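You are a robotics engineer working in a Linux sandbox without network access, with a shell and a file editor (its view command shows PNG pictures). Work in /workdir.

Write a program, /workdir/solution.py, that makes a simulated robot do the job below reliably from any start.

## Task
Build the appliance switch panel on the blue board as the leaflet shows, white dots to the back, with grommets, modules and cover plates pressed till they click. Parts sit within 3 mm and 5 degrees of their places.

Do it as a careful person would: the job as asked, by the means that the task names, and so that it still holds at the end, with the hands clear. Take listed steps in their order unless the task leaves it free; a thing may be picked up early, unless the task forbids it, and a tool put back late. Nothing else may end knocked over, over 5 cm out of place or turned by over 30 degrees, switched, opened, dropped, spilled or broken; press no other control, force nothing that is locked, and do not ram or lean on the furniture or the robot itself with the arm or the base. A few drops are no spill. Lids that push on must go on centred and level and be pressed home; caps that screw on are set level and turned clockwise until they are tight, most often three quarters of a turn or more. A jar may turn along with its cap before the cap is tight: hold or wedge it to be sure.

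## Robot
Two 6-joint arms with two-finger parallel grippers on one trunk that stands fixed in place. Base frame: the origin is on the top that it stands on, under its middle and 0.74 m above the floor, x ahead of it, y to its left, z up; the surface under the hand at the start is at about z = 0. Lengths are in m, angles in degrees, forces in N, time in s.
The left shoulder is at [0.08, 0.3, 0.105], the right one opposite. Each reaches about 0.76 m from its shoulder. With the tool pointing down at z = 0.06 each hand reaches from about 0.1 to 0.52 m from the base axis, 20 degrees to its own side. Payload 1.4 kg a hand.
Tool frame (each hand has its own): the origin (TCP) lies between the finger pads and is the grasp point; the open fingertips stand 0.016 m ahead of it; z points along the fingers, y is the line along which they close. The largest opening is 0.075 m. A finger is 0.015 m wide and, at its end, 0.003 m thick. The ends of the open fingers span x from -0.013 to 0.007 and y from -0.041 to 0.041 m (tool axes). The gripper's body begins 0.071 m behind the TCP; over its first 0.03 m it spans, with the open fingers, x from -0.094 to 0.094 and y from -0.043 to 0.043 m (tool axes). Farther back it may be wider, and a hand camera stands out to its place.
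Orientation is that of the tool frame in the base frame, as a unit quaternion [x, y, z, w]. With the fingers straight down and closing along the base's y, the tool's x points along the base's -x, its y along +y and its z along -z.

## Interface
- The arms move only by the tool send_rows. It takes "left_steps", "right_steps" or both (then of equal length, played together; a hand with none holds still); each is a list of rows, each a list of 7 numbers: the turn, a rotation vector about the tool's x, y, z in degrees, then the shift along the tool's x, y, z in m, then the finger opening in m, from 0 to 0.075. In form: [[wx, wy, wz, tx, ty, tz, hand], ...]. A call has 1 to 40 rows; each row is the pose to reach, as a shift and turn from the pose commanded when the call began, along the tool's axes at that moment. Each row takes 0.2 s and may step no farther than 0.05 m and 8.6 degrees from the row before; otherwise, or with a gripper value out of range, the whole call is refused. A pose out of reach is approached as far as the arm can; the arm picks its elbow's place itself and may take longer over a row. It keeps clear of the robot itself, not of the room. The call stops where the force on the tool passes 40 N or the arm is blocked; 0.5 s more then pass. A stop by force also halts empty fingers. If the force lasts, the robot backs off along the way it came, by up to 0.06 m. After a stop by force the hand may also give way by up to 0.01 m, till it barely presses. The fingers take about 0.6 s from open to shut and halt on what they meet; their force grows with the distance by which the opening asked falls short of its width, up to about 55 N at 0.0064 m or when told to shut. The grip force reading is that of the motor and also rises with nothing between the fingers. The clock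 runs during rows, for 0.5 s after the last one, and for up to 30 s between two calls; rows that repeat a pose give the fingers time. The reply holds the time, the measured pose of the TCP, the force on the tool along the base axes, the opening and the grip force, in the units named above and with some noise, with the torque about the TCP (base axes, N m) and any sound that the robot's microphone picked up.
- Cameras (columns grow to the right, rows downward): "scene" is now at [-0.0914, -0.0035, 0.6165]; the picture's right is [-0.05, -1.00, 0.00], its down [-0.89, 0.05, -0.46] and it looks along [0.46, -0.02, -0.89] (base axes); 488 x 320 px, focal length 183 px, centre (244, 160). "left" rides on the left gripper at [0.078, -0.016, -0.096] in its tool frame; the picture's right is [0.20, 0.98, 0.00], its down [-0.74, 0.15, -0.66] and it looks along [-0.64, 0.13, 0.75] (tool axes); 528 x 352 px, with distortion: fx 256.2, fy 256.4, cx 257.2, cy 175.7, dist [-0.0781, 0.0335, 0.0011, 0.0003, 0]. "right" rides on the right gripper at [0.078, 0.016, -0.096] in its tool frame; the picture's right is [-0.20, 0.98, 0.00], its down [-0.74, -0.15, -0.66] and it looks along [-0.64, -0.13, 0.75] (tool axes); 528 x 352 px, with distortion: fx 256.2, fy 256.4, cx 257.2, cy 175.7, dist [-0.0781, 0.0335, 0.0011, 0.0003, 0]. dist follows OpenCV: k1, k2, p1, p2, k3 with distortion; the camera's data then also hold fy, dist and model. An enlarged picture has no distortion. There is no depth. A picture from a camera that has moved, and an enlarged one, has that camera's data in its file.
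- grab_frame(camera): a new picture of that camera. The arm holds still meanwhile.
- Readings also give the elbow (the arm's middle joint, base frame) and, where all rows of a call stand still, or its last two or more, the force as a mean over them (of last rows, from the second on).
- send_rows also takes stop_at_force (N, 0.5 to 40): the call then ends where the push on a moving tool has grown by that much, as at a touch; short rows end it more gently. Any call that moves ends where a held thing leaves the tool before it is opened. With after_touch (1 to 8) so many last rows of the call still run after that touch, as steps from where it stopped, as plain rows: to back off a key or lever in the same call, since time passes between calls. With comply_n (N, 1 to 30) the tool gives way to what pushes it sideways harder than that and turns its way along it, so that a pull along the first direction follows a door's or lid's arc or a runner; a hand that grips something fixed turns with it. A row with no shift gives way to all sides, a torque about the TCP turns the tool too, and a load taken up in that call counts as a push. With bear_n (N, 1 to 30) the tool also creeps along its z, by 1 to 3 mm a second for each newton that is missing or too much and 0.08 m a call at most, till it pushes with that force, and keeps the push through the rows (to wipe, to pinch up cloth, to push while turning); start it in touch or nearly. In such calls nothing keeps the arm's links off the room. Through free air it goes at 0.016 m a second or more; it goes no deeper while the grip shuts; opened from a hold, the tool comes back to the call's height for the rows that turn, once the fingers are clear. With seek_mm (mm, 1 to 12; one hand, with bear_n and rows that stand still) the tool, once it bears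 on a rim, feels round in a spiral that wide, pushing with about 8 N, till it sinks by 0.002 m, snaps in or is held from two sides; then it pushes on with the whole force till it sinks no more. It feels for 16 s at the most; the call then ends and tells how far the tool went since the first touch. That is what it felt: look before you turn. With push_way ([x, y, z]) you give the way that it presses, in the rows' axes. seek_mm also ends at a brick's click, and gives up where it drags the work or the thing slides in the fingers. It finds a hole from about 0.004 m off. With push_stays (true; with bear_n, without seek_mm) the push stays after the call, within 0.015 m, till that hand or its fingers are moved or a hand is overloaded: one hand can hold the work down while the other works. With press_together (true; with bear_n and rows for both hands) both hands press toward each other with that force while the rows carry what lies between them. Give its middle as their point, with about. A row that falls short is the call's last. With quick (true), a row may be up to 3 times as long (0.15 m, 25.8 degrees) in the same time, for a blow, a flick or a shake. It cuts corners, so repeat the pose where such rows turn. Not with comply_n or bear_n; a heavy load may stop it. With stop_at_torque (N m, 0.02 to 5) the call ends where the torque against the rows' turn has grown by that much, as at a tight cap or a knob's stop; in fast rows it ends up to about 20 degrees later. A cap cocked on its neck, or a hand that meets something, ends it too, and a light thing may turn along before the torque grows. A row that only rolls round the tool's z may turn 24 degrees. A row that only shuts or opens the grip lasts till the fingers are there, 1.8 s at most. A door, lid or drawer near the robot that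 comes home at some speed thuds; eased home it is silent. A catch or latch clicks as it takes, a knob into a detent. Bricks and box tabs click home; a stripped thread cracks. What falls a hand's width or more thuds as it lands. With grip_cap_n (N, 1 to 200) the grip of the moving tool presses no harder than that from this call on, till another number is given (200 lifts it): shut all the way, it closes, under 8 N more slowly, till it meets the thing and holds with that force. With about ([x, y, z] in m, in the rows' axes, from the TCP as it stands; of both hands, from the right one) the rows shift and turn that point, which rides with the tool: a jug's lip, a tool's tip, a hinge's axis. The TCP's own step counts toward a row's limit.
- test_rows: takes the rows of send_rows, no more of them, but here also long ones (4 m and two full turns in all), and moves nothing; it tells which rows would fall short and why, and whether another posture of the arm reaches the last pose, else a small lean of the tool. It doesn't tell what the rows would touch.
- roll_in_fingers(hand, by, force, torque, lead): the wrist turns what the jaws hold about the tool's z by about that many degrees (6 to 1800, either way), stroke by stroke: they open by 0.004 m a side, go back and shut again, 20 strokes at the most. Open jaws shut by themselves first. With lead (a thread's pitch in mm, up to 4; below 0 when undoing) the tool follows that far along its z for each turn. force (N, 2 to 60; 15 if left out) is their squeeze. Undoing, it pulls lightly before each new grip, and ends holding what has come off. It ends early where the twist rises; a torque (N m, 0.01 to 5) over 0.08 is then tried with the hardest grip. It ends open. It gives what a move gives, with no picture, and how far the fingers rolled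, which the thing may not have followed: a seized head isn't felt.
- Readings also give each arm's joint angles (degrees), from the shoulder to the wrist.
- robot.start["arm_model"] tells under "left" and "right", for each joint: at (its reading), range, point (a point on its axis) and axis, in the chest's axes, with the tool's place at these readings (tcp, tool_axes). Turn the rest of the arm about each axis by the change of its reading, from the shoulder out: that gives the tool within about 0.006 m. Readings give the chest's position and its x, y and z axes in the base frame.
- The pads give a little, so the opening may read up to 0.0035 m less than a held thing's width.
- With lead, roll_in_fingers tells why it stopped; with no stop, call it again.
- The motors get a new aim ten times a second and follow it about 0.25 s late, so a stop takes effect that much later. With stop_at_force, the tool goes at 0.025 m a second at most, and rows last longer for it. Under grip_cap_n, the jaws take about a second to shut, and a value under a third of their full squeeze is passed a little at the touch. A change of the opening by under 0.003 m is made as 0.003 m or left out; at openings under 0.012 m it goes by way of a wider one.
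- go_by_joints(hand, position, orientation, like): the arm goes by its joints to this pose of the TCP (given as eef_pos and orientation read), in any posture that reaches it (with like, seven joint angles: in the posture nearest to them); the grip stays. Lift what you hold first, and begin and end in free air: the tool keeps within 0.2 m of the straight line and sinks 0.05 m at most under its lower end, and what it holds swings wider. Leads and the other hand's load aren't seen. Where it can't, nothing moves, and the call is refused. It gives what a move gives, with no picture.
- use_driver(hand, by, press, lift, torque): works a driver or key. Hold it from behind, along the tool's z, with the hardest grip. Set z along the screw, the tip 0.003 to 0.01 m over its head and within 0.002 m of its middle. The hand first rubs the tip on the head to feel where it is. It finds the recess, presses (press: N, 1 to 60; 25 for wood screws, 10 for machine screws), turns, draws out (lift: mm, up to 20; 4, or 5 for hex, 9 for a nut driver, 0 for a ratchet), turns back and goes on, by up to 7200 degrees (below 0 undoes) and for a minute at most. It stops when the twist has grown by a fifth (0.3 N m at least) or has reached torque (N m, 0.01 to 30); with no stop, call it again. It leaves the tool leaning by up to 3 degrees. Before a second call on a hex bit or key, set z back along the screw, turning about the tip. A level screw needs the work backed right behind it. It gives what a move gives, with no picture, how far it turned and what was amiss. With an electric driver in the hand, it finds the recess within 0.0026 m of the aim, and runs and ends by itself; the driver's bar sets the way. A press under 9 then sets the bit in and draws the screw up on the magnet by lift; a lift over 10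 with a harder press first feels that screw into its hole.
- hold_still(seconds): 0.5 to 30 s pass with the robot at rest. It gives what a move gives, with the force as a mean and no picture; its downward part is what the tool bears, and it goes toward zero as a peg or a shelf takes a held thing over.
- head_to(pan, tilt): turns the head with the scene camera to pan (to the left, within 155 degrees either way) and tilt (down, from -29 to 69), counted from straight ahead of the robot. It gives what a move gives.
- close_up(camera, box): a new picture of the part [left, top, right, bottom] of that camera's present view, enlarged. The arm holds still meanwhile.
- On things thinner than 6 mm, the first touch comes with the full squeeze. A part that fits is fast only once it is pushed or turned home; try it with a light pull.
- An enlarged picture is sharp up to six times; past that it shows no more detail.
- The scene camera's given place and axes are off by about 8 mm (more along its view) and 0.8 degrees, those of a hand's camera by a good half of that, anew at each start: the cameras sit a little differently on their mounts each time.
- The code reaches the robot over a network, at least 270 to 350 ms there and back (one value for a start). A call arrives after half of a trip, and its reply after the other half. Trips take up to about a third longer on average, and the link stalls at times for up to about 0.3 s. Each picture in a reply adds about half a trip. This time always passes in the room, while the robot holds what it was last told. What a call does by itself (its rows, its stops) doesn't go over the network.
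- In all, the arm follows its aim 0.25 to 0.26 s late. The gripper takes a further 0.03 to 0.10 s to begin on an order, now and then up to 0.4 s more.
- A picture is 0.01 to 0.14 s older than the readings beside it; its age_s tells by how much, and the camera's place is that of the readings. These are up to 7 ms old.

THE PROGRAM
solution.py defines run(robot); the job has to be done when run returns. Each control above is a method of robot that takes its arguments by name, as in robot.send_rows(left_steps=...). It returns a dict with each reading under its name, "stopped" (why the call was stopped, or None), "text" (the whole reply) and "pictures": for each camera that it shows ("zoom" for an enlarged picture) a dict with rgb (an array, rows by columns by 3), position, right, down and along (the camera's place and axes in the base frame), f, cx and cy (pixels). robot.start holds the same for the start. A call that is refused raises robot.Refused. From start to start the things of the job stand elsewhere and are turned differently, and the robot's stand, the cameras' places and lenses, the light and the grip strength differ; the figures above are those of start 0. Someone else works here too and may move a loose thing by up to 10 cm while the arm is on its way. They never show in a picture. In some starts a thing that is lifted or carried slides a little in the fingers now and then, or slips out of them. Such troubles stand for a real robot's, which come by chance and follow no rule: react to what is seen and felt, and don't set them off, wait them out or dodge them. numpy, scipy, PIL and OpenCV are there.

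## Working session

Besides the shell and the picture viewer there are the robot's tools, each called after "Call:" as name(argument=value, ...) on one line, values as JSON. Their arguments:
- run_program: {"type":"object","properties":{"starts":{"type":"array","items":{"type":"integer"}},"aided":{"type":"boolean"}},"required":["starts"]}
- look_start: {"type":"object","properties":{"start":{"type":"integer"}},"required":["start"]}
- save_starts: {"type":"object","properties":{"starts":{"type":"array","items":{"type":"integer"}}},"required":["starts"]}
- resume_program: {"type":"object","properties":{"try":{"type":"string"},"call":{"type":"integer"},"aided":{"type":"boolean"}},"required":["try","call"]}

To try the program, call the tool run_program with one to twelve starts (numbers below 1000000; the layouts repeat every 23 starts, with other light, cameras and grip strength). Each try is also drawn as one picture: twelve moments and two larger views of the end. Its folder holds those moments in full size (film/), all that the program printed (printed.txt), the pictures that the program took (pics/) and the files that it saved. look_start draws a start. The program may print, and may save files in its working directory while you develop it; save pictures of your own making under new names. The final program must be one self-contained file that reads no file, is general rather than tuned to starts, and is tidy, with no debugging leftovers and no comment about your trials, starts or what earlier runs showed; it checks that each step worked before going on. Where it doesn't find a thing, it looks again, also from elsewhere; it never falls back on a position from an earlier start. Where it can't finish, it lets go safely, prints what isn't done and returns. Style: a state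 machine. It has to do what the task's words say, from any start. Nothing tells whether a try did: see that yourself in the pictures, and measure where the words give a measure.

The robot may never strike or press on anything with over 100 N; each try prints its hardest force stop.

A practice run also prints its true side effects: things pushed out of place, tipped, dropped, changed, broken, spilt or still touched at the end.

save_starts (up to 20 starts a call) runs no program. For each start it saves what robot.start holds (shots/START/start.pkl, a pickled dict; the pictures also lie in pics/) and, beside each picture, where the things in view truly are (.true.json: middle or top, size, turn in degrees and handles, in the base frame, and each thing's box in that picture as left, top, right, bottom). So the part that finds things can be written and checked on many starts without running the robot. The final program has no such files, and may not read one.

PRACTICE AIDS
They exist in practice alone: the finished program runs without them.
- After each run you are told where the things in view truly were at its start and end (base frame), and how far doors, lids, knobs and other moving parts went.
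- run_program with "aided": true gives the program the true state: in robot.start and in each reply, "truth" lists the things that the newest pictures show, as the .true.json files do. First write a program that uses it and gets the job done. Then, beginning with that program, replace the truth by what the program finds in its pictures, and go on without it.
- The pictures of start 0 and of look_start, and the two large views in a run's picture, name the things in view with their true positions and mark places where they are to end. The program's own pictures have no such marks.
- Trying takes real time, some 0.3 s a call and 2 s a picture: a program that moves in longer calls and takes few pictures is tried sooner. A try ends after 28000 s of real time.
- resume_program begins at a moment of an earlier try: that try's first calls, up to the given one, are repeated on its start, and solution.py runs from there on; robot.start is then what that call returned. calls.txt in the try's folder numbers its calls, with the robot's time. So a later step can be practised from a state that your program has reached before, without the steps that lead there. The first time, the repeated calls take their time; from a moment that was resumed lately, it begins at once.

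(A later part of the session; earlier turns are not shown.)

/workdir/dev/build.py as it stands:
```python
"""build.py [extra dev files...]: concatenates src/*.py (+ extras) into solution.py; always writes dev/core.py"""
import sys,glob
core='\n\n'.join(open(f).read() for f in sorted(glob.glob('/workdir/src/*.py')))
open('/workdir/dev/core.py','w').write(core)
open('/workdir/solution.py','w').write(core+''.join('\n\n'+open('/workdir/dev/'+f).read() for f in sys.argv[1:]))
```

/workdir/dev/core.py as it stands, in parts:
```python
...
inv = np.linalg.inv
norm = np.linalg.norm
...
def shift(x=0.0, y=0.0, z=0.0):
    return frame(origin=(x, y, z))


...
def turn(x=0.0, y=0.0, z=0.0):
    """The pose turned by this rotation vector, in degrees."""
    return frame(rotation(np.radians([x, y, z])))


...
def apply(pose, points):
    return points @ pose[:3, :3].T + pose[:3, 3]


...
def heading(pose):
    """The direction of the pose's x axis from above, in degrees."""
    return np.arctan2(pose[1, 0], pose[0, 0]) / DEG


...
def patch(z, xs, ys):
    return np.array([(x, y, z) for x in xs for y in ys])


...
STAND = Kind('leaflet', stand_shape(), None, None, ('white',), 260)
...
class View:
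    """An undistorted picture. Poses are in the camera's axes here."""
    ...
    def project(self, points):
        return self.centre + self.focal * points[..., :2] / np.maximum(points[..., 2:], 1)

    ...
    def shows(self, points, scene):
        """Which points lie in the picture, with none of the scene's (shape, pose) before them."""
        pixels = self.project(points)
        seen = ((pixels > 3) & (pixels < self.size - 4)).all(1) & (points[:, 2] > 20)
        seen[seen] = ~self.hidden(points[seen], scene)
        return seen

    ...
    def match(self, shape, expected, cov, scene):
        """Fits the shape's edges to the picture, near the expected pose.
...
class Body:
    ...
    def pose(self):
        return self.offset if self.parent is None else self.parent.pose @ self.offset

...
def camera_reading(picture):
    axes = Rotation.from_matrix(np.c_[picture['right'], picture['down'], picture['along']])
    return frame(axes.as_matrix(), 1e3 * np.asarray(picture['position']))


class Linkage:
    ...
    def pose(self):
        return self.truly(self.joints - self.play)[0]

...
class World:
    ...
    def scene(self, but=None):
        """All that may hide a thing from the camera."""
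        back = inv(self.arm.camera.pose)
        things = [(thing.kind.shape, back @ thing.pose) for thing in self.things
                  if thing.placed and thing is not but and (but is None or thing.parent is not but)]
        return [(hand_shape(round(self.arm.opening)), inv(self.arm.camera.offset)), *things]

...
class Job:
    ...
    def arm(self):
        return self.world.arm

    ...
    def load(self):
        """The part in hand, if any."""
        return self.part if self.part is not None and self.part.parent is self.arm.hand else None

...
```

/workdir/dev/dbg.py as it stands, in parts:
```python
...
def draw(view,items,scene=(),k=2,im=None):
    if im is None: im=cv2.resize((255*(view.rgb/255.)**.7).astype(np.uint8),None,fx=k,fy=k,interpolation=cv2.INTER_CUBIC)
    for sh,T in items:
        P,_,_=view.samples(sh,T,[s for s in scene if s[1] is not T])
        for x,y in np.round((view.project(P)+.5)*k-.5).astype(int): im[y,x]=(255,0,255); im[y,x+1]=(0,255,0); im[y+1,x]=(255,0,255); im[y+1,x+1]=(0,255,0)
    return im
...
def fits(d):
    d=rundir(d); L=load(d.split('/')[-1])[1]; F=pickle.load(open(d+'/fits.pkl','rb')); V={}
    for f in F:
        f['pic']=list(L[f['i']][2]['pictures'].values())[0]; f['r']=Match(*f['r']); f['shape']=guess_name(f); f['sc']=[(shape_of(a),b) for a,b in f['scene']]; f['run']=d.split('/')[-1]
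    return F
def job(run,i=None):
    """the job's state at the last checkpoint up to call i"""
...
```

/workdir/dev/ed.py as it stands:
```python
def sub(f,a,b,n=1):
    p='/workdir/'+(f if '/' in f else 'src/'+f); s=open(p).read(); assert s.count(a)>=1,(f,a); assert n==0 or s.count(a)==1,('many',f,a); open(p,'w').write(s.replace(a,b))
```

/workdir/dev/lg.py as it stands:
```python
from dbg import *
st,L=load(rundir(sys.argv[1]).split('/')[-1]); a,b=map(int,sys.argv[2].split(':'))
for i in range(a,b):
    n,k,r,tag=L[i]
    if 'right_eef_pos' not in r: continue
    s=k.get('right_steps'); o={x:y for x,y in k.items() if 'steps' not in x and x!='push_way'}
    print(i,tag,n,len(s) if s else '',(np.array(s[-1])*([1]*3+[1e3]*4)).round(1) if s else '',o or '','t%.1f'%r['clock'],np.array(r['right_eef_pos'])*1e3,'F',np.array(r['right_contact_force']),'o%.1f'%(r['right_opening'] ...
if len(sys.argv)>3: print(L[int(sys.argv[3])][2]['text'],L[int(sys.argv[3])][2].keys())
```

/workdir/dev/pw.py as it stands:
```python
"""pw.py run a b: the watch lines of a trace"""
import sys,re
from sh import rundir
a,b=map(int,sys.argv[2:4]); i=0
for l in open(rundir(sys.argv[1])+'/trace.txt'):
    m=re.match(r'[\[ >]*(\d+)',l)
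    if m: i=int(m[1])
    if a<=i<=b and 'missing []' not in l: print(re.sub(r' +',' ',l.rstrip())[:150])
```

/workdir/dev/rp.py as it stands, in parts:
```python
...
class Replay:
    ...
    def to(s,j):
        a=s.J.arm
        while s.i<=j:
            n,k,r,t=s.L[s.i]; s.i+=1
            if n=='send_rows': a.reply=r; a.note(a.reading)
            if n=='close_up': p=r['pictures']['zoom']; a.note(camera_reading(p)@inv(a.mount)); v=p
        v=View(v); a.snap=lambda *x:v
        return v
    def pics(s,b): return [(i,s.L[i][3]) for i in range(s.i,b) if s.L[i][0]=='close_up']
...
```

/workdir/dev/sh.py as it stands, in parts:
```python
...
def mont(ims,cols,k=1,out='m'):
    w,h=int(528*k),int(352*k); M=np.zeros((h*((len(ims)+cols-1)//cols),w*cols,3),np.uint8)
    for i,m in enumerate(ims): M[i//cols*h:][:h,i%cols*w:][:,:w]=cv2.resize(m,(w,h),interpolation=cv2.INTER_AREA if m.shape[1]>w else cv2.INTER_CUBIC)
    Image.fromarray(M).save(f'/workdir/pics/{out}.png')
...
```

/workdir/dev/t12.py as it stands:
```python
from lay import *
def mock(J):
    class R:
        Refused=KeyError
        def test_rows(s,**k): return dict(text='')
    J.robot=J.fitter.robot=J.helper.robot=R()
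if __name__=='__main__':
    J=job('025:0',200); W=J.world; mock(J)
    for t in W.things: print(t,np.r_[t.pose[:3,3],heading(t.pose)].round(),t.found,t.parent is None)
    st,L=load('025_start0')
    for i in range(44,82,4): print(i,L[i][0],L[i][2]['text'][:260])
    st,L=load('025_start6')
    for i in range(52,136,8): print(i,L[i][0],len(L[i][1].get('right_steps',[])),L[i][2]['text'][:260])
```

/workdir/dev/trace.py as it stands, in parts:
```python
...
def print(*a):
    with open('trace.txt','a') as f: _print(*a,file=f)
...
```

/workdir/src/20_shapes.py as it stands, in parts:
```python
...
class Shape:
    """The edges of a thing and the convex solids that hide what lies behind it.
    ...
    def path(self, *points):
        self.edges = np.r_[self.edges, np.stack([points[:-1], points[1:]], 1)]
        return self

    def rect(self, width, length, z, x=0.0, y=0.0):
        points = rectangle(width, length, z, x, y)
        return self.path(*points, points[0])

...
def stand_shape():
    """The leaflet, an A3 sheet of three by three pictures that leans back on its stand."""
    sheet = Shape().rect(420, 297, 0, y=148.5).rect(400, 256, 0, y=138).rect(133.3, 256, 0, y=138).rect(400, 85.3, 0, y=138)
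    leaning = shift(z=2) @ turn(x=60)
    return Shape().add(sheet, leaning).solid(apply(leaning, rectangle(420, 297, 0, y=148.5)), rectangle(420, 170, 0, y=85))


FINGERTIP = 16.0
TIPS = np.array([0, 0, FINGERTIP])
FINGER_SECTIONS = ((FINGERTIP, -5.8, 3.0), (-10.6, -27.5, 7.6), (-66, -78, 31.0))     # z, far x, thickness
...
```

View /workdir/pics/m.png

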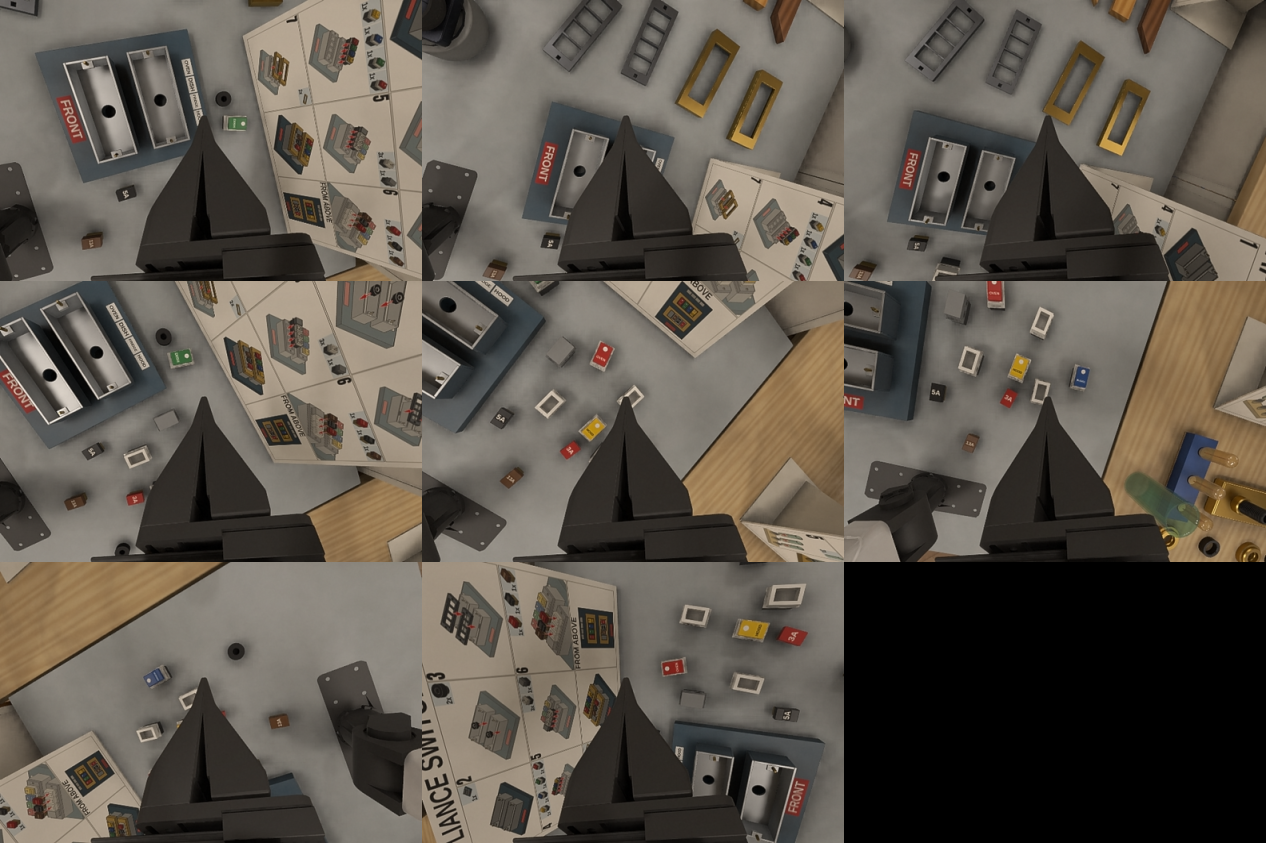

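```bash
cd /workdir/dev && export OMP_NUM_THREADS=1; cat > t15.py <<'E'
from rp import *
ims=[]
for s in (0,2,3,4,5,6,7,8,9,10,11,13):
    F=[f for f in fits('026:%d'%s) if f['shape']=='leaflet']; J=job('026:%d'%s,70); st,L=load('026_start%d'%s); i=F[0]['i']; F=[f for f in F if f['i']==i]
    C=camera_reading(F[0]['pic']); F.sort(key=lambda f:-f['r'].support*(f['r'].share>.3)); out=[]; v=View(F[0]['pic'])
    for f in F:
        T=C@f['r'].pose
        if all(norm(T[:2,3]-o[0])>25 for o in out) and len(out)<3 and f['r'].share>.3:
            P=apply(f['r'].pose@shift(z=2)@turn(x=60),patch(0,range(-205,206,10),(5,))); P=P[v.shows(P,f['sc'])]
            out.append((T[:2,3],f['r'].support,f['r'].share,f))
    print(s,'board',J.board.pose[:2,3].round(),'stand',J.world.stand.pose[:2,3].round(),round(heading(J.world.stand.pose)),' | '.join('%s %.2f %.2f'%(o[0].round(),o[1],o[2]) for o in out))
    if s in(9,13,3,5): ims.append(draw(v,[(STAND.shape,out[0][3]['r'].pose)],out[0][3]['sc'],k=1))
mont(ims,2,1)
E
python3 t15.py
```

```text
0 board [ 318. -138.] stand [ 546. -137.] -90 [ 553. -132.] 0.77 0.36 | [ 556. -263.] 0.58 0.47 | [555. -97.] 0.46 0.31
2 board [ 318. -125.] stand [ 532. -148.] -90 [ 543. -145.] 0.72 0.37 | [ 543. -280.] 0.71 0.46 | [ 542. -215.] 0.59 0.40
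3 board [ 362. -139.] stand [551. -82.] -90 [ 558. -213.] 0.46 0.42 | [ 556. -138.] 0.43 0.34 | [ 557. -179.] 0.40 0.39
4 board [ 358. -144.] stand [ 541. -163.] -93 [ 546. -152.] 0.76 0.39 | [ 535. -285.] 0.62 0.48 | [551. -93.] 0.59 0.31
5 board [ 349. -126.] stand [ 483. -241.] -89 [ 508. -234.] 0.81 0.38 | [501. -99.] 0.76 0.32 | [ 505. -174.] 0.63 0.37
6 board [ 341. -124.] stand [ 532. -122.] -88 [ 542. -141.] 0.81 0.36 | [ 549. -276.] 0.53 0.49 | [541. -97.] 0.52 0.31
7 board [ 323. -146.] stand [ 548. -156.] -93 [ 544. -156.] 0.86 0.42 | [ 537. -291.] 0.67 0.49 | [547. -92.] 0.64 0.33
8 board [ 326. -131.] stand [ 544. -110.] -88 [548. -99.] 0.73 0.31 | [ 548. -155.] 0.48 0.38 | [ 553. -232.] 0.47 0.48
9 board [ 276. -146.] stand [ 488. -128.] -83 [ 502. -128.] 0.74 0.34 | [ 513. -261.] 0.72 0.44 | [ 507. -186.] 0.61 0.40
10 board [ 341. -157.] stand [ 549. -154.] -93 [ 554. -149.] 0.71 0.41 | [ 540. -280.] 0.64 0.49 | [558. -84.] 0.53 0.31
11 board [ 311. -140.] stand [ 538. -132.] -91 [ 541. -120.] 0.83 0.33 | [ 543. -254.] 0.53 0.48 | [547. -90.] 0.50 0.30
13 board [ 314. -133.] stand [ 529. -261.] -90 [ 526. -265.] 0.79 0.45 | [ 531. -130.] 0.72 0.37 | [ 528. -189.] 0.58 0.43
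```

View /workdir/pics/m.png

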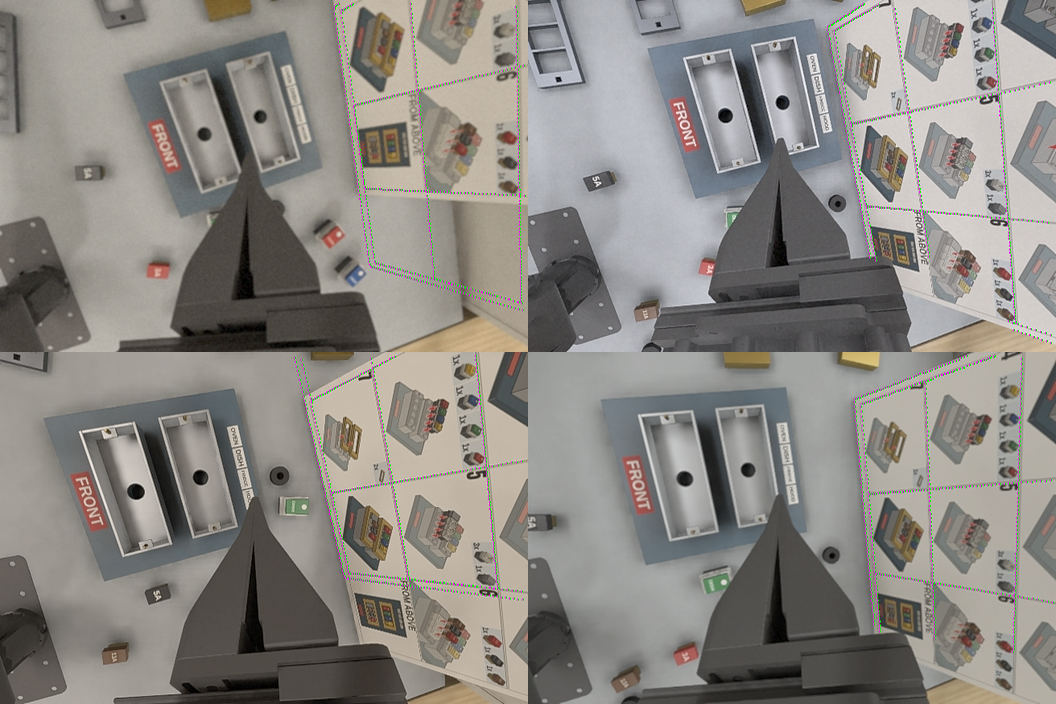

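```bash
cd /workdir/dev && export OMP_NUM_THREADS=1; python3 - <<'E'
from ed import sub
sub('20_shapes.py','''    """The leaflet, an A3 sheet of three by three pictures that leans back on its stand."""
    sheet = Shape().rect(420, 297, 0, y=148.5).rect(400, 256, 0, y=138).rect(133.3, 256, 0, y=138).rect(400, 85.3, 0, y=138)
''','''    """The leaflet, an A3 sheet of three by three pictures that leans back on its stand.

    Its sides count several times, as they alone tell one column of pictures from the next.
    """
    sheet = Shape().rect(420, 297, 0, y=148.5).rect(400, 256, 0, y=138).rect(133.3, 256, 0, y=138).rect(400, 85.3, 0, y=138)
    for x in (-210, 210) * 4:
        sheet.path((x, 0, 0), (x, 297, 0))
''')
E
python3 build.py; cat > t15.py <<'E'
from rp import *
for s in map(int,sys.argv[1:]):
  A=[f for f in fits('026:%d'%s) if f['shape']=='leaflet']
  for i in sorted({f['i'] for f in A})[:2]:
    F=[f for f in A if f['i']==i]; C=camera_reading(F[0]['pic']); v=View(F[0]['pic']); out=[]
    M=[v.match(STAND.shape,f['pose'],f['cov'],f['sc']) for f in F]; M.sort(key=lambda m:-m.support)
    for m in M:
        T=C@m.pose
        if all(norm(T[:2,3]-o[0])>25 for o in out) and len(out)<3 and m.share>.2: out.append((T[:2,3],m.support,m.share))
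    print(s,i,' | '.join('%s %.2f %.2f'%(o[0].round(),o[1],o[2]) for o in out))
E
python3 t15.py 0 2 3 4 5 6 > /tmp/a.txt & python3 t15.py 7 8 9 10 11 13 >/tmp/b.txt; wait; cat /tmp/a.txt /tmp/b.txt
```

```text
0 8 [ 553. -132.] 0.83 0.30 | [566.   9.] 0.66 0.21 | [ 635. -168.] 0.59 0.26
2 8 [ 541. -279.] 0.82 0.39 | [547.  -2.] 0.69 0.22 | [ 547. -144.] 0.66 0.32
3 8 [555. -83.] 0.76 0.24 | [ 673. -116.] 0.64 0.20 | [ 636. -108.] 0.62 0.21
3 20 [564. -65.] 0.78 0.26 | [ 600. -208.] 0.66 0.22 | [ 567. -211.] 0.66 0.24
4 8 [ 546. -149.] 0.86 0.33 | [558.  -7.] 0.69 0.22 | [ 547. -289.] 0.64 0.43
5 8 [ 509. -235.] 0.73 0.30 | [501. -90.] 0.72 0.27 | [ 604. -123.] 0.62 0.23
6 8 [ 542. -144.] 0.79 0.31 | [541.   1.] 0.70 0.21 | [ 657. -187.] 0.63 0.24
7 8 [ 544. -158.] 0.85 0.36 | [552. -13.] 0.72 0.24 | [ 537. -301.] 0.69 0.44
8 8 [548. -99.] 0.82 0.27 | [ 667. -143.] 0.67 0.23 | [ 628. -128.] 0.65 0.25
9 8 [ 511. -264.] 0.77 0.36 | [ 501. -120.] 0.71 0.28 | [ 510. -217.] 0.58 0.35
10 8 [ 554. -149.] 0.78 0.35 | [569.  -6.] 0.68 0.22 | [ 666. -210.] 0.65 0.29
11 8 [ 541. -120.] 0.87 0.29 | [ 616. -152.] 0.61 0.26 | [542.  21.] 0.60 0.20
13 8 [ 525. -266.] 0.84 0.37 | [ 536. -130.] 0.69 0.34 | [541.  13.] 0.69 0.22
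```

```bash
cd /workdir/dev && export OMP_NUM_THREADS=1; python3 - <<'E'
from ed import sub
sub('20_shapes.py','''    for x in (-210, 210) * 4:
        sheet.path((x, 0, 0), (x, 297, 0))
''','''    for x in (-210, -200, 200, 210) * 4:
        sheet.path((x, 10, 0), (x, 266, 0))
''')
E
python3 build.py; python3 t15.py 0 2 3 4 5 6 > /tmp/a.txt & python3 t15.py 7 8 9 10 11 13 >/tmp/b.txt; wait; cat /tmp/a.txt /tmp/b.txt
```

```text
0 8 [ 553. -132.] 0.76 0.31 | [ 637. -168.] 0.61 0.26 | [547.   3.] 0.57 0.22
2 8 [ 543. -280.] 0.77 0.41 | [ 606. -266.] 0.63 0.39 | [548. -11.] 0.60 0.23
3 8 [554. -80.] 0.73 0.25 | [ 673. -116.] 0.63 0.20 | [ 625. -108.] 0.61 0.21
3 20 [567. -66.] 0.70 0.26 | [ 572. -200.] 0.56 0.26 | [ 600. -208.] 0.49 0.23
4 8 [ 546. -152.] 0.77 0.33 | [ 618. -197.] 0.64 0.30 | [557. -17.] 0.64 0.23
5 8 [ 508. -234.] 0.83 0.28 | [501. -99.] 0.67 0.29 | [ 504. -156.] 0.55 0.32
6 8 [ 545. -143.] 0.72 0.32 | [ 657. -187.] 0.65 0.24 | [ 680. -197.] 0.62 0.23
7 8 [ 544. -158.] 0.82 0.36 | [ 623. -202.] 0.69 0.31 | [ 591. -186.] 0.62 0.36
8 8 [548. -99.] 0.79 0.27 | [ 617. -127.] 0.67 0.25 | [ 642. -134.] 0.65 0.24
9 8 [ 516. -262.] 0.71 0.40 | [ 502. -128.] 0.66 0.29 | [490.   5.] 0.57 0.21
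10 8 [ 554. -149.] 0.76 0.35 | [ 663. -209.] 0.68 0.29 | [ 630. -196.] 0.65 0.30
11 8 [ 542. -122.] 0.80 0.29 | [ 659. -171.] 0.67 0.24 | [ 622. -163.] 0.65 0.26
13 8 [ 525. -266.] 0.83 0.37 | [ 530. -132.] 0.61 0.33 | [538.   4.] 0.57 0.23
```

```bash
cd /workdir/dev && export OMP_NUM_THREADS=1; python3 - <<'E' 2>&1 | grep -v Warn
from rp import *
R=Replay('025:17',642); J=R.J; ims=[]
for i,tag in R.pics(811):
    v=R.to(i); p=apply(inv(J.arm.camera.pose),np.array([[431.,-231,13]])); px=v.project(p)[0]
    if v.shows(p,J.world.scene()[:1])[0]:
        h=int(40*v.focal/p[0,2]); c=np.pad(v.rgb,((h,h),(h,h),(0,0)))[int(px[1]):int(px[1])+2*h,int(px[0]):int(px[0])+3*h][:, :2*h]
        if v.focal>400 or len(ims)<3: ims.append(np.pad(cv2.resize(c,(352,352),interpolation=cv2.INTER_CUBIC),((0,0),(0,176),(0,0)))); print(i,round(v.focal),end='; ')
mont(ims[:9],3,.7)
E
```

```text
644 245; 648 245; 670 245; 
```

View /workdir/pics/m.png

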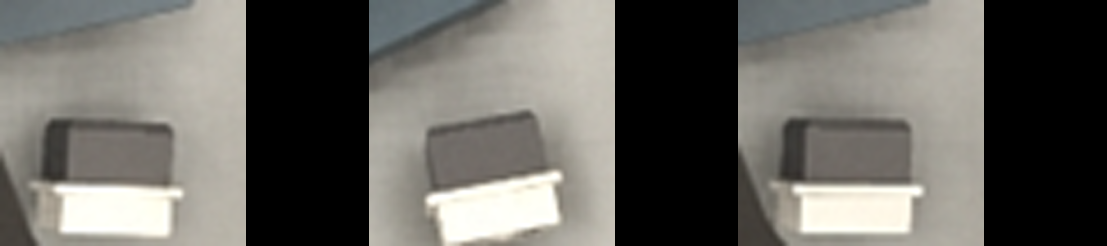

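```bash
cd /workdir/dev && export OMP_NUM_THREADS=1; python3 - <<'E'
from dbg import *
for run,a,b in(('026:2',670,716),('026:13',712,752)): print(sorted({f['i'] for f in fits(run) if a<f['i']<b and f['shape']=='cover'}))
E
python3 pw.py 026:2 670 706 | cut -c1-90; python3 lg.py 026:2 684:694 | cut -c1-120
```

```text
[672, 676, 681, 685, 686, 695, 708, 709, 714, 715]
[714, 717, 725, 731, 732, 736, 747, 748]
[670 t1055] approach brass cover at [491. 118. -1.] side -90 lean 29 RELAY
[682 t1082] grasp
GRASP: the brass cover is not where it was
[687 t1087] recover
[688 t1090] search
 missing ['brass cover']
[688 t1090] choose
[693 t1090] carry open 20.0 in hand [0. 0. 0. 0. 0. 0.]
[695 t1100] set_down
[706 t1116] search
[706 t1116] choose
[706 t1116] approach brass cover at [330. 90. 0.] side 0 lean 11
APPROACH: the brass cover is not where it was
684 grasp send_rows 3 [-0.6 -0.5  0.5 -2.8  2.7 -1.6  0. ]  t1087.3 [480.9  59.7  33.7] F [-2.1 -1.7 -1.2] o20.0 g 59.3 
687 recover send_rows 3 [ 0.5  0.6 -0.9  1.9 -1.9  1.   0. ]  t1090.3 [479.6  57.6  30.7] F [-1.2 -1.1 -0.8] o20.0 g 60.
```

```bash
cd /workdir && wc -l src/* && cat src/00_head* src/10_geometry* src/20_shapes* src/25_parts*
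```

```text
   23 src/00_head.py
   72 src/10_geometry.py
  169 src/20_shapes.py
   62 src/25_parts.py
  183 src/30_vision.py
   72 src/40_belief.py
  289 src/50_arm.py
  158 src/60_world.py
  151 src/70_planner.py
  351 src/80_job.py
 1530 total
"""Builds the appliance switch panel on the blue board.

The hand camera finds the board and the parts by their edges. One Kalman filter
holds their poses together with the errors of the arm and its camera. A state
machine (Job) takes each part in the leaflet's order, lines it up over its place
by sight, presses it home and checks that it sits.

Lengths are in mm and angles in radians, unless a name or a function says degrees.
A pose is a 4 x 4 matrix; a twist is a rotation vector followed by a shift.
"""
import itertools
import re
from collections import namedtuple
from contextlib import suppress
from enum import Enum, auto
from functools import cache

import cv2
import numpy as np
from scipy.spatial import ConvexHull
from scipy.spatial.transform import Rotation

DEG = np.pi / 180
# ---------------------------------------------------------------- geometry

inv = np.linalg.inv
norm = np.linalg.norm


def frame(axes=None, origin=(0, 0, 0)):
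    pose = np.eye(4)
    pose[:3, 3] = origin
    if axes is not None:
        pose[:3, :3] = axes
    return pose


def shift(x=0.0, y=0.0, z=0.0):
    return frame(origin=(x, y, z))


def rotation(vector):
    return cv2.Rodrigues(np.asarray(vector, float))[0]


def turn(x=0.0, y=0.0, z=0.0):
    """The pose turned by this rotation vector, in degrees."""
    return frame(rotation(np.radians([x, y, z])))


def from_twist(twist):
    return frame(rotation(twist[:3]), twist[3:])


def to_twist(pose):
    return np.r_[Rotation.from_matrix(pose[:3, :3]).as_rotvec(), pose[:3, 3]]


def adjoint(pose):
    """Carries a twist from the axes of this pose to the axes it is given in."""
    axes = pose[:3, :3]
    return np.block([[axes, 0 * axes], [np.cross(pose[:3, 3], axes.T).T, axes]])


def apply(pose, points):
    return points @ pose[:3, :3].T + pose[:3, 3]


def raised(pose, height):
    return shift(z=height) @ pose


def heading(pose):
    """The direction of the pose's x axis from above, in degrees."""
    return np.arctan2(pose[1, 0], pose[0, 0]) / DEG


def apart(first, second):
    """The distance and the angle in degrees between two poses."""
    twist = to_twist(inv(first) @ second)
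    return norm(twist[3:]), norm(twist[:3]) / DEG


def off(pose, goal):
    """The twist from the goal to the pose, along the base's axes."""
    return np.r_[Rotation.from_matrix(pose[:3, :3] @ goal[:3, :3].T).as_rotvec(), pose[:3, 3] - goal[:3, 3]]


def within(twist, limits):
    return (np.abs(twist) < limits).all()


def spread(tilt, yaw, across, up):
    """Limits or standard deviations for a twist, from degrees and mm."""
    return np.array([tilt * DEG, tilt * DEG, yaw * DEG, across, across, up])
# ---------------------------------------------------------------- shapes

Solid = namedtuple('Solid', 'corners planes')


class Shape:
    """The edges of a thing and the convex solids that hide what lies behind it.

    Its x axis points right and its y axis to the back; z = 0 is its underside.
    """

    def __init__(self):
        self.edges = np.zeros((0, 2, 3))
        self.solids = []
        self.corners = np.zeros((0, 3))

    @property
    def extent(self):
        """Half its width and half its length."""
        return np.abs(self.corners[:, :2]).max(0)

    @property
    def small(self):
        return self.extent.max() < 30

    def path(self, *points):
        self.edges = np.r_[self.edges, np.stack([points[:-1], points[1:]], 1)]
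        return self

    def rect(self, width, length, z, x=0.0, y=0.0):
        points = rectangle(width, length, z, x, y)
        return self.path(*points, points[0])

    def ring(self, diameter, z, x=0.0, y=0.0):
        points = circle(diameter, z, x, y)
        return self.path(*points, points[0])

    def solid(self, *rings):
        points = np.concatenate(rings)
        self.solids.append(Solid(points, np.unique(ConvexHull(points).equations.round(6), axis=0)))
        self.corners = np.r_[self.corners, points]
        return self

    def box(self, width, length, low, high, x=0.0, y=0.0):
        return self.solid(rectangle(width, length, low, x, y), rectangle(width, length, high, x, y))

    def outline(self, width, length, low, high, y=0.0):
        for foot in rectangle(width, length, low, 0, y):
            self.path(foot, foot + (0, 0, high - low))
        return self.rect(width, length, low, y=y).rect(width, length, high, y=y)

    def block(self, width, length, low, high):
        return self.outline(width, length, low, high).box(width, length, low, high)

    def walls(self, outer, inner, low, high, y=0.0):
        for side in (-1, 1):
            self.box((outer[0] - inner[0]) / 2, outer[1], low, high, side * (outer[0] + inner[0]) / 4, y)
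            self.box(outer[0], (outer[1] - inner[1]) / 2, low, high, 0, y + side * (outer[1] + inner[1]) / 4)
        return self

    def add(self, other, pose):
        """Takes in another shape at this pose."""
        self.edges = np.r_[self.edges, apply(pose, other.edges)]
        self.solids += [Solid(apply(pose, corners), planes @ inv(pose)) for corners, planes in other.solids]
        self.corners = np.r_[self.corners, apply(pose, other.corners)]
        return self

    def distance(self, points):
        """About how far each point lies outside the shape."""
        return np.min([(points @ planes[:, :3].T + planes[:, 3]).max(1) for _, planes in self.solids], 0)


def rectangle(width, length, z, x=0.0, y=0.0):
    return np.array([(x + i * width / 2, y + j * length / 2, z) for i, j in ((-1, -1), (1, -1), (1, 1), (-1, 1))])


def circle(diameter, z, x=0.0, y=0.0, count=24):
    angle = np.arange(count) * 2 * np.pi / count
    radius = diameter / 2 * (1 + (np.pi / count) ** 2 / 3)
    return np.c_[x + radius * np.cos(angle), y + radius * np.sin(angle), np.full(count, z)]


PLATE_TOP, BOX_FLOOR, BOX_RIM = 20.9, 23.7, 55.5
BACK, FRONT = 40.0, -40.0
COLUMNS = (-42.0, -14.0, 14.0, 42.0)
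YOKE_TOP, FLANGE_LOW, FLANGE_TOP = 8.0, 20.3, 23.0
COVER_TOP, WINDOW = 15.8, (111.6, 38.1)


def board_shape():
    shape = Shape().block(200, 220, 0, PLATE_TOP).rect(69, 20, PLATE_TOP, y=-94.2)
    for y in (BACK, FRONT):
        shape.outline(140, 56, PLATE_TOP, BOX_RIM, y).rect(134.6, 50.6, BOX_RIM, y=y).ring(19.9, BOX_FLOOR, y=y)
        shape.walls((140, 56), (134.6, 50.6), PLATE_TOP, BOX_RIM, y).box(140, 56, PLATE_TOP, BOX_FLOOR, y=y)
        for side in (-1, 1):
            shape.rect(9.2, 13.8, BOX_RIM, side * 62.9, y).box(4, 4, BOX_RIM, 66, side * 63.6, y)
    for x in COLUMNS:
        shape.rect(26.3, 14.3, PLATE_TOP, x, 96.5)
    return shape


def yoke_shape():
    shape = Shape().outline(140, 50, 0, YOKE_TOP).walls((140, 50), (109.5, 36.3), 0, YOKE_TOP)
    for x in COLUMNS:
        shape.rect(25.5, 36.3, YOKE_TOP, x).rect(25.5, 36.3, 0, x)
    for x in (-28, 0, 28):
        shape.box(2.5, 37, 0, YOKE_TOP, x)
    return shape.rect(6, 6, YOKE_TOP, -63.6).rect(6, 6, YOKE_TOP, 63.6)


def module_shape(head, top):
    shape = Shape().block(23.55, 34.6, 2.5, FLANGE_LOW).block(26.7, 42.1, FLANGE_LOW, FLANGE_TOP)
    return shape.box(20.5, 31.6, 0, 2.5).block(*head, FLANGE_TOP, top)


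def grommet_shape():
    shape = Shape().ring(27, 15).ring(27, 6).ring(11.2, 15).ring(18.5, 2)
    return shape.solid(circle(26.8, 6), circle(26.8, 15)).solid(circle(18.3, 0), circle(18.3, 6))


def cover_shape():
    shape = Shape().outline(152, 59, 0, COVER_TOP).rect(*WINDOW, COVER_TOP).rect(*WINDOW, 12.2)
    return shape.walls((152, 59), WINDOW, 12.2, COVER_TOP).walls((152, 59), (146, 53), 0, COVER_TOP)


def stand_shape():
    """The leaflet, an A3 sheet of three by three pictures that leans back on its stand.

    Its sides count several times, as they alone tell one column of pictures from the next.
    """
    sheet = Shape().rect(420, 297, 0, y=148.5).rect(400, 256, 0, y=138).rect(133.3, 256, 0, y=138).rect(400, 85.3, 0, y=138)
    for x in (-210, -200, 200, 210) * 4:
        sheet.path((x, 10, 0), (x, 266, 0))
    leaning = shift(z=2) @ turn(x=60)
    return Shape().add(sheet, leaning).solid(apply(leaning, rectangle(420, 297, 0, y=148.5)), rectangle(420, 170, 0, y=85))


FINGERTIP = 16.0
TIPS = np.array([0, 0, FINGERTIP])
FINGER_SECTIONS = ((FINGERTIP, -5.8, 3.0), (-10.6, -27.5, 7.6), (-66, -78, 31.0))     # z, far x, thickness


@cache
def hand_shape(opening):
    """The fingers at this opening and the gripper's body, in the tool's axes."""
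    shape = Shape()
    for side in (-1, 1):
        rings = [np.array([(x, side * (opening / 2 + y), z) for x in (6.2, far) for y in (0, thick)])
                 for z, far, thick in FINGER_SECTIONS]
        shape.solid(rings[0], rings[1]).solid(rings[1], rings[2])
        tip, knee, root = rings
        shape.path(knee[1] + 0.4 * (root[1] - knee[1]), knee[1], tip[1], tip[0], tip[2],
                   knee[2] + 0.3 * (root[2] - knee[2]))
    return shape.box(100, 104, -105, -69, x=-35)


def hand_spheres(opening, camera):
    """Spheres (x, y, z, radius) that cover the hand, with more room the farther they are from the tips."""
    depth, far, thick = np.array(FINGER_SECTIONS)[::-1].T
    spheres = []
    for z in (15, 11, 6, 0, -5, -11, -17, -24, -33, -44, -55, -66):
        for x in np.linspace(6, np.interp(z, depth, far), 5):
            spheres += [(x, side * (opening / 2 + y), z, np.interp(z, (-66, -24, 15), (7, 1.5, 1)))
                        for side in (-1, 1) for y in (0, np.interp(z, depth, thick))]
    spheres += [(x, y, -85, 22) for x in np.linspace(-72, 0, 4) for y in np.linspace(-45, 45, 5)]
    spheres += [(-43, 0, z, 40) for z in (-120, -150, -185)]
    cube = apply(camera, np.array([0, 0, -18]))
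    spheres += [(*cube, 27)] + [(*point, 12) for point in np.linspace(cube, (0, 0, -118), 5)]
    return np.array(spheres)
# ---------------------------------------------------------------- parts and leaflet

# face: the flat pattern by which a thing is spotted; patch: where its colour is read;
# top: its height; waist: its width and length where it is gripped; grip: how high the fingertips hold it;
# hover, entry, seat: the height of its underside where it is clear of the board, starts to fit, and is home;
# bar: the width of a frame's short sides; host: the part that it fits into.
Kind = namedtuple('Kind', 'name shape face patch colours top waist grip hover entry seat clicks bar host', defaults=[None] * 8)


def patch(z, xs, ys):
    return np.array([(x, y, z) for x in xs for y in ys])


def yoke_face():
    face = Shape().rect(140, 50, YOKE_TOP)
    for x in COLUMNS:
        face.rect(25.5, 36.3, YOKE_TOP, x)
    return face


BOARD = Kind('board', board_shape(),
             Shape().rect(200, 220, PLATE_TOP).rect(69, 20, PLATE_TOP, y=-94.2).rect(111, 14.3, PLATE_TOP, y=96.5),
             patch(PLATE_TOP, (-92, 92), range(-100, 101, 25)), ('slate',), 66)
STAND = Kind('leaflet', stand_shape(), None, None, ('white',), 260)
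GROMMET = Kind('grommet', grommet_shape(), Shape().ring(27, 15), circle(19, 15), ('black',), 15,
               waist=(27, 27), grip=10, hover=68, entry=BOX_FLOOR, seat=BOX_FLOOR - 6, clicks=True)
YOKE = Kind('yoke', yoke_shape(), yoke_face(), patch(YOKE_TOP, range(-60, 61, 15), (-21.5, 21.5)), ('steel',), YOKE_TOP,
            waist=(140, 50), grip=3, hover=80, entry=66, seat=BOX_RIM, clicks=False, bar=15.3)
MODULE_FIT = dict(waist=(23.7, 35.6), grip=25.5, hover=90, entry=BOX_RIM + YOKE_TOP, seat=BOX_RIM + YOKE_TOP - FLANGE_LOW,
                  clicks=True, host=YOKE)
SWITCH = Kind('switch', module_shape((23.7, 35.4), 30.4).block(19.7, 31.1, 30.4, 37.4).ring(7.2, 37.4, y=9),
              Shape().rect(19.7, 31.1, 37.4), patch(37.4, (-6.5, 6.5), range(0, 13, 2)),
              ('red', 'green', 'blue', 'yellow'), 37.4, **MODULE_FIT)
BLANK = Kind('blank', module_shape((23.5, 35.6), 34.8), Shape().rect(23.5, 35.6, 34.8),
             patch(34.8, (-6, 0, 6), (-11, 0, 11)), ('grey',), 34.8, **MODULE_FIT)
FUSE = Kind('fuse', module_shape((23.9, 35.9), 35).rect(15.25, 26.25, 35),
            Shape().rect(23.9, 35.9, 35).rect(15.25, 26.25, 35), patch(35, (-9.8, 9.8), range(-15, 16, 5)),
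            ('white',), 35, **MODULE_FIT)
CARRIER = Kind('carrier', Shape().block(13.9, 24.5, 1.7, 12.6).box(11, 21.5, 0, 1.7).block(18.5, 28.3, 12.6, 22),
               Shape().rect(18.5, 28.3, 22), patch(22, (-5, 0, 5), (-10, -8, 8, 10)), ('brown', 'black', 'red'), 22,
               waist=(18.5, 28.3), grip=15, hover=97, entry=FUSE.seat + 35, seat=FUSE.seat + 35 - 12.6, clicks=False, host=FUSE)
COVER = Kind('cover', cover_shape(), Shape().rect(152, 59, COVER_TOP).rect(*WINDOW, COVER_TOP),
             patch(COVER_TOP, (-70, -63, 63, 70), range(-20, 21, 10)), ('brass',), COVER_TOP,
             waist=(152, 59), grip=6, hover=97, entry=68, seat=BOX_RIM, clicks=True, bar=19.6)
KINDS = (BOARD, COVER, YOKE, FUSE, SWITCH, GROMMET, CARRIER, BLANK)      # the easiest to tell come first
DOT = circle(3.5, SWITCH.top, y=9)

# Red, green and blue as shares of the mat's.
COLOURS = dict(slate=(0.51, 0.59, 0.65), black=(0.31, 0.3, 0.3), steel=(0.55, 0.55, 0.55), grey=(1.1, 1.08, 1.07),
               white=(1.8, 1.76, 1.7), brown=(0.73, 0.51, 0.36), red=(1.22, 0.36, 0.31), green=(0.47, 0.85, 0.52),
               blue=(0.42, 0.58, 0.97), yellow=(1.6, 1.28, 0.28), brass=(1.05, 0.82, 0.36))

Step = namedtuple('Step', 'kind colour x y')
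LEAFLET = (
    [Step(GROMMET, 'black', 0, y) for y in (BACK, FRONT)]
    + [Step(YOKE, 'steel', 0, y) for y in (BACK, FRONT)]
    + [Step(SWITCH, colour, x, BACK) for colour, x in zip(('red', 'green', 'blue', 'yellow'), COLUMNS)]
    + [Step(BLANK, 'grey', COLUMNS[0], FRONT)]
    + [Step(FUSE, 'white', x, FRONT) for x in COLUMNS[1:]]
    + [Step(CARRIER, colour, x, FRONT) for colour, x in zip(('brown', 'black', 'red'), COLUMNS[1:])]
    + [Step(COVER, 'brass', 0, y) for y in (BACK, FRONT)]
)
```

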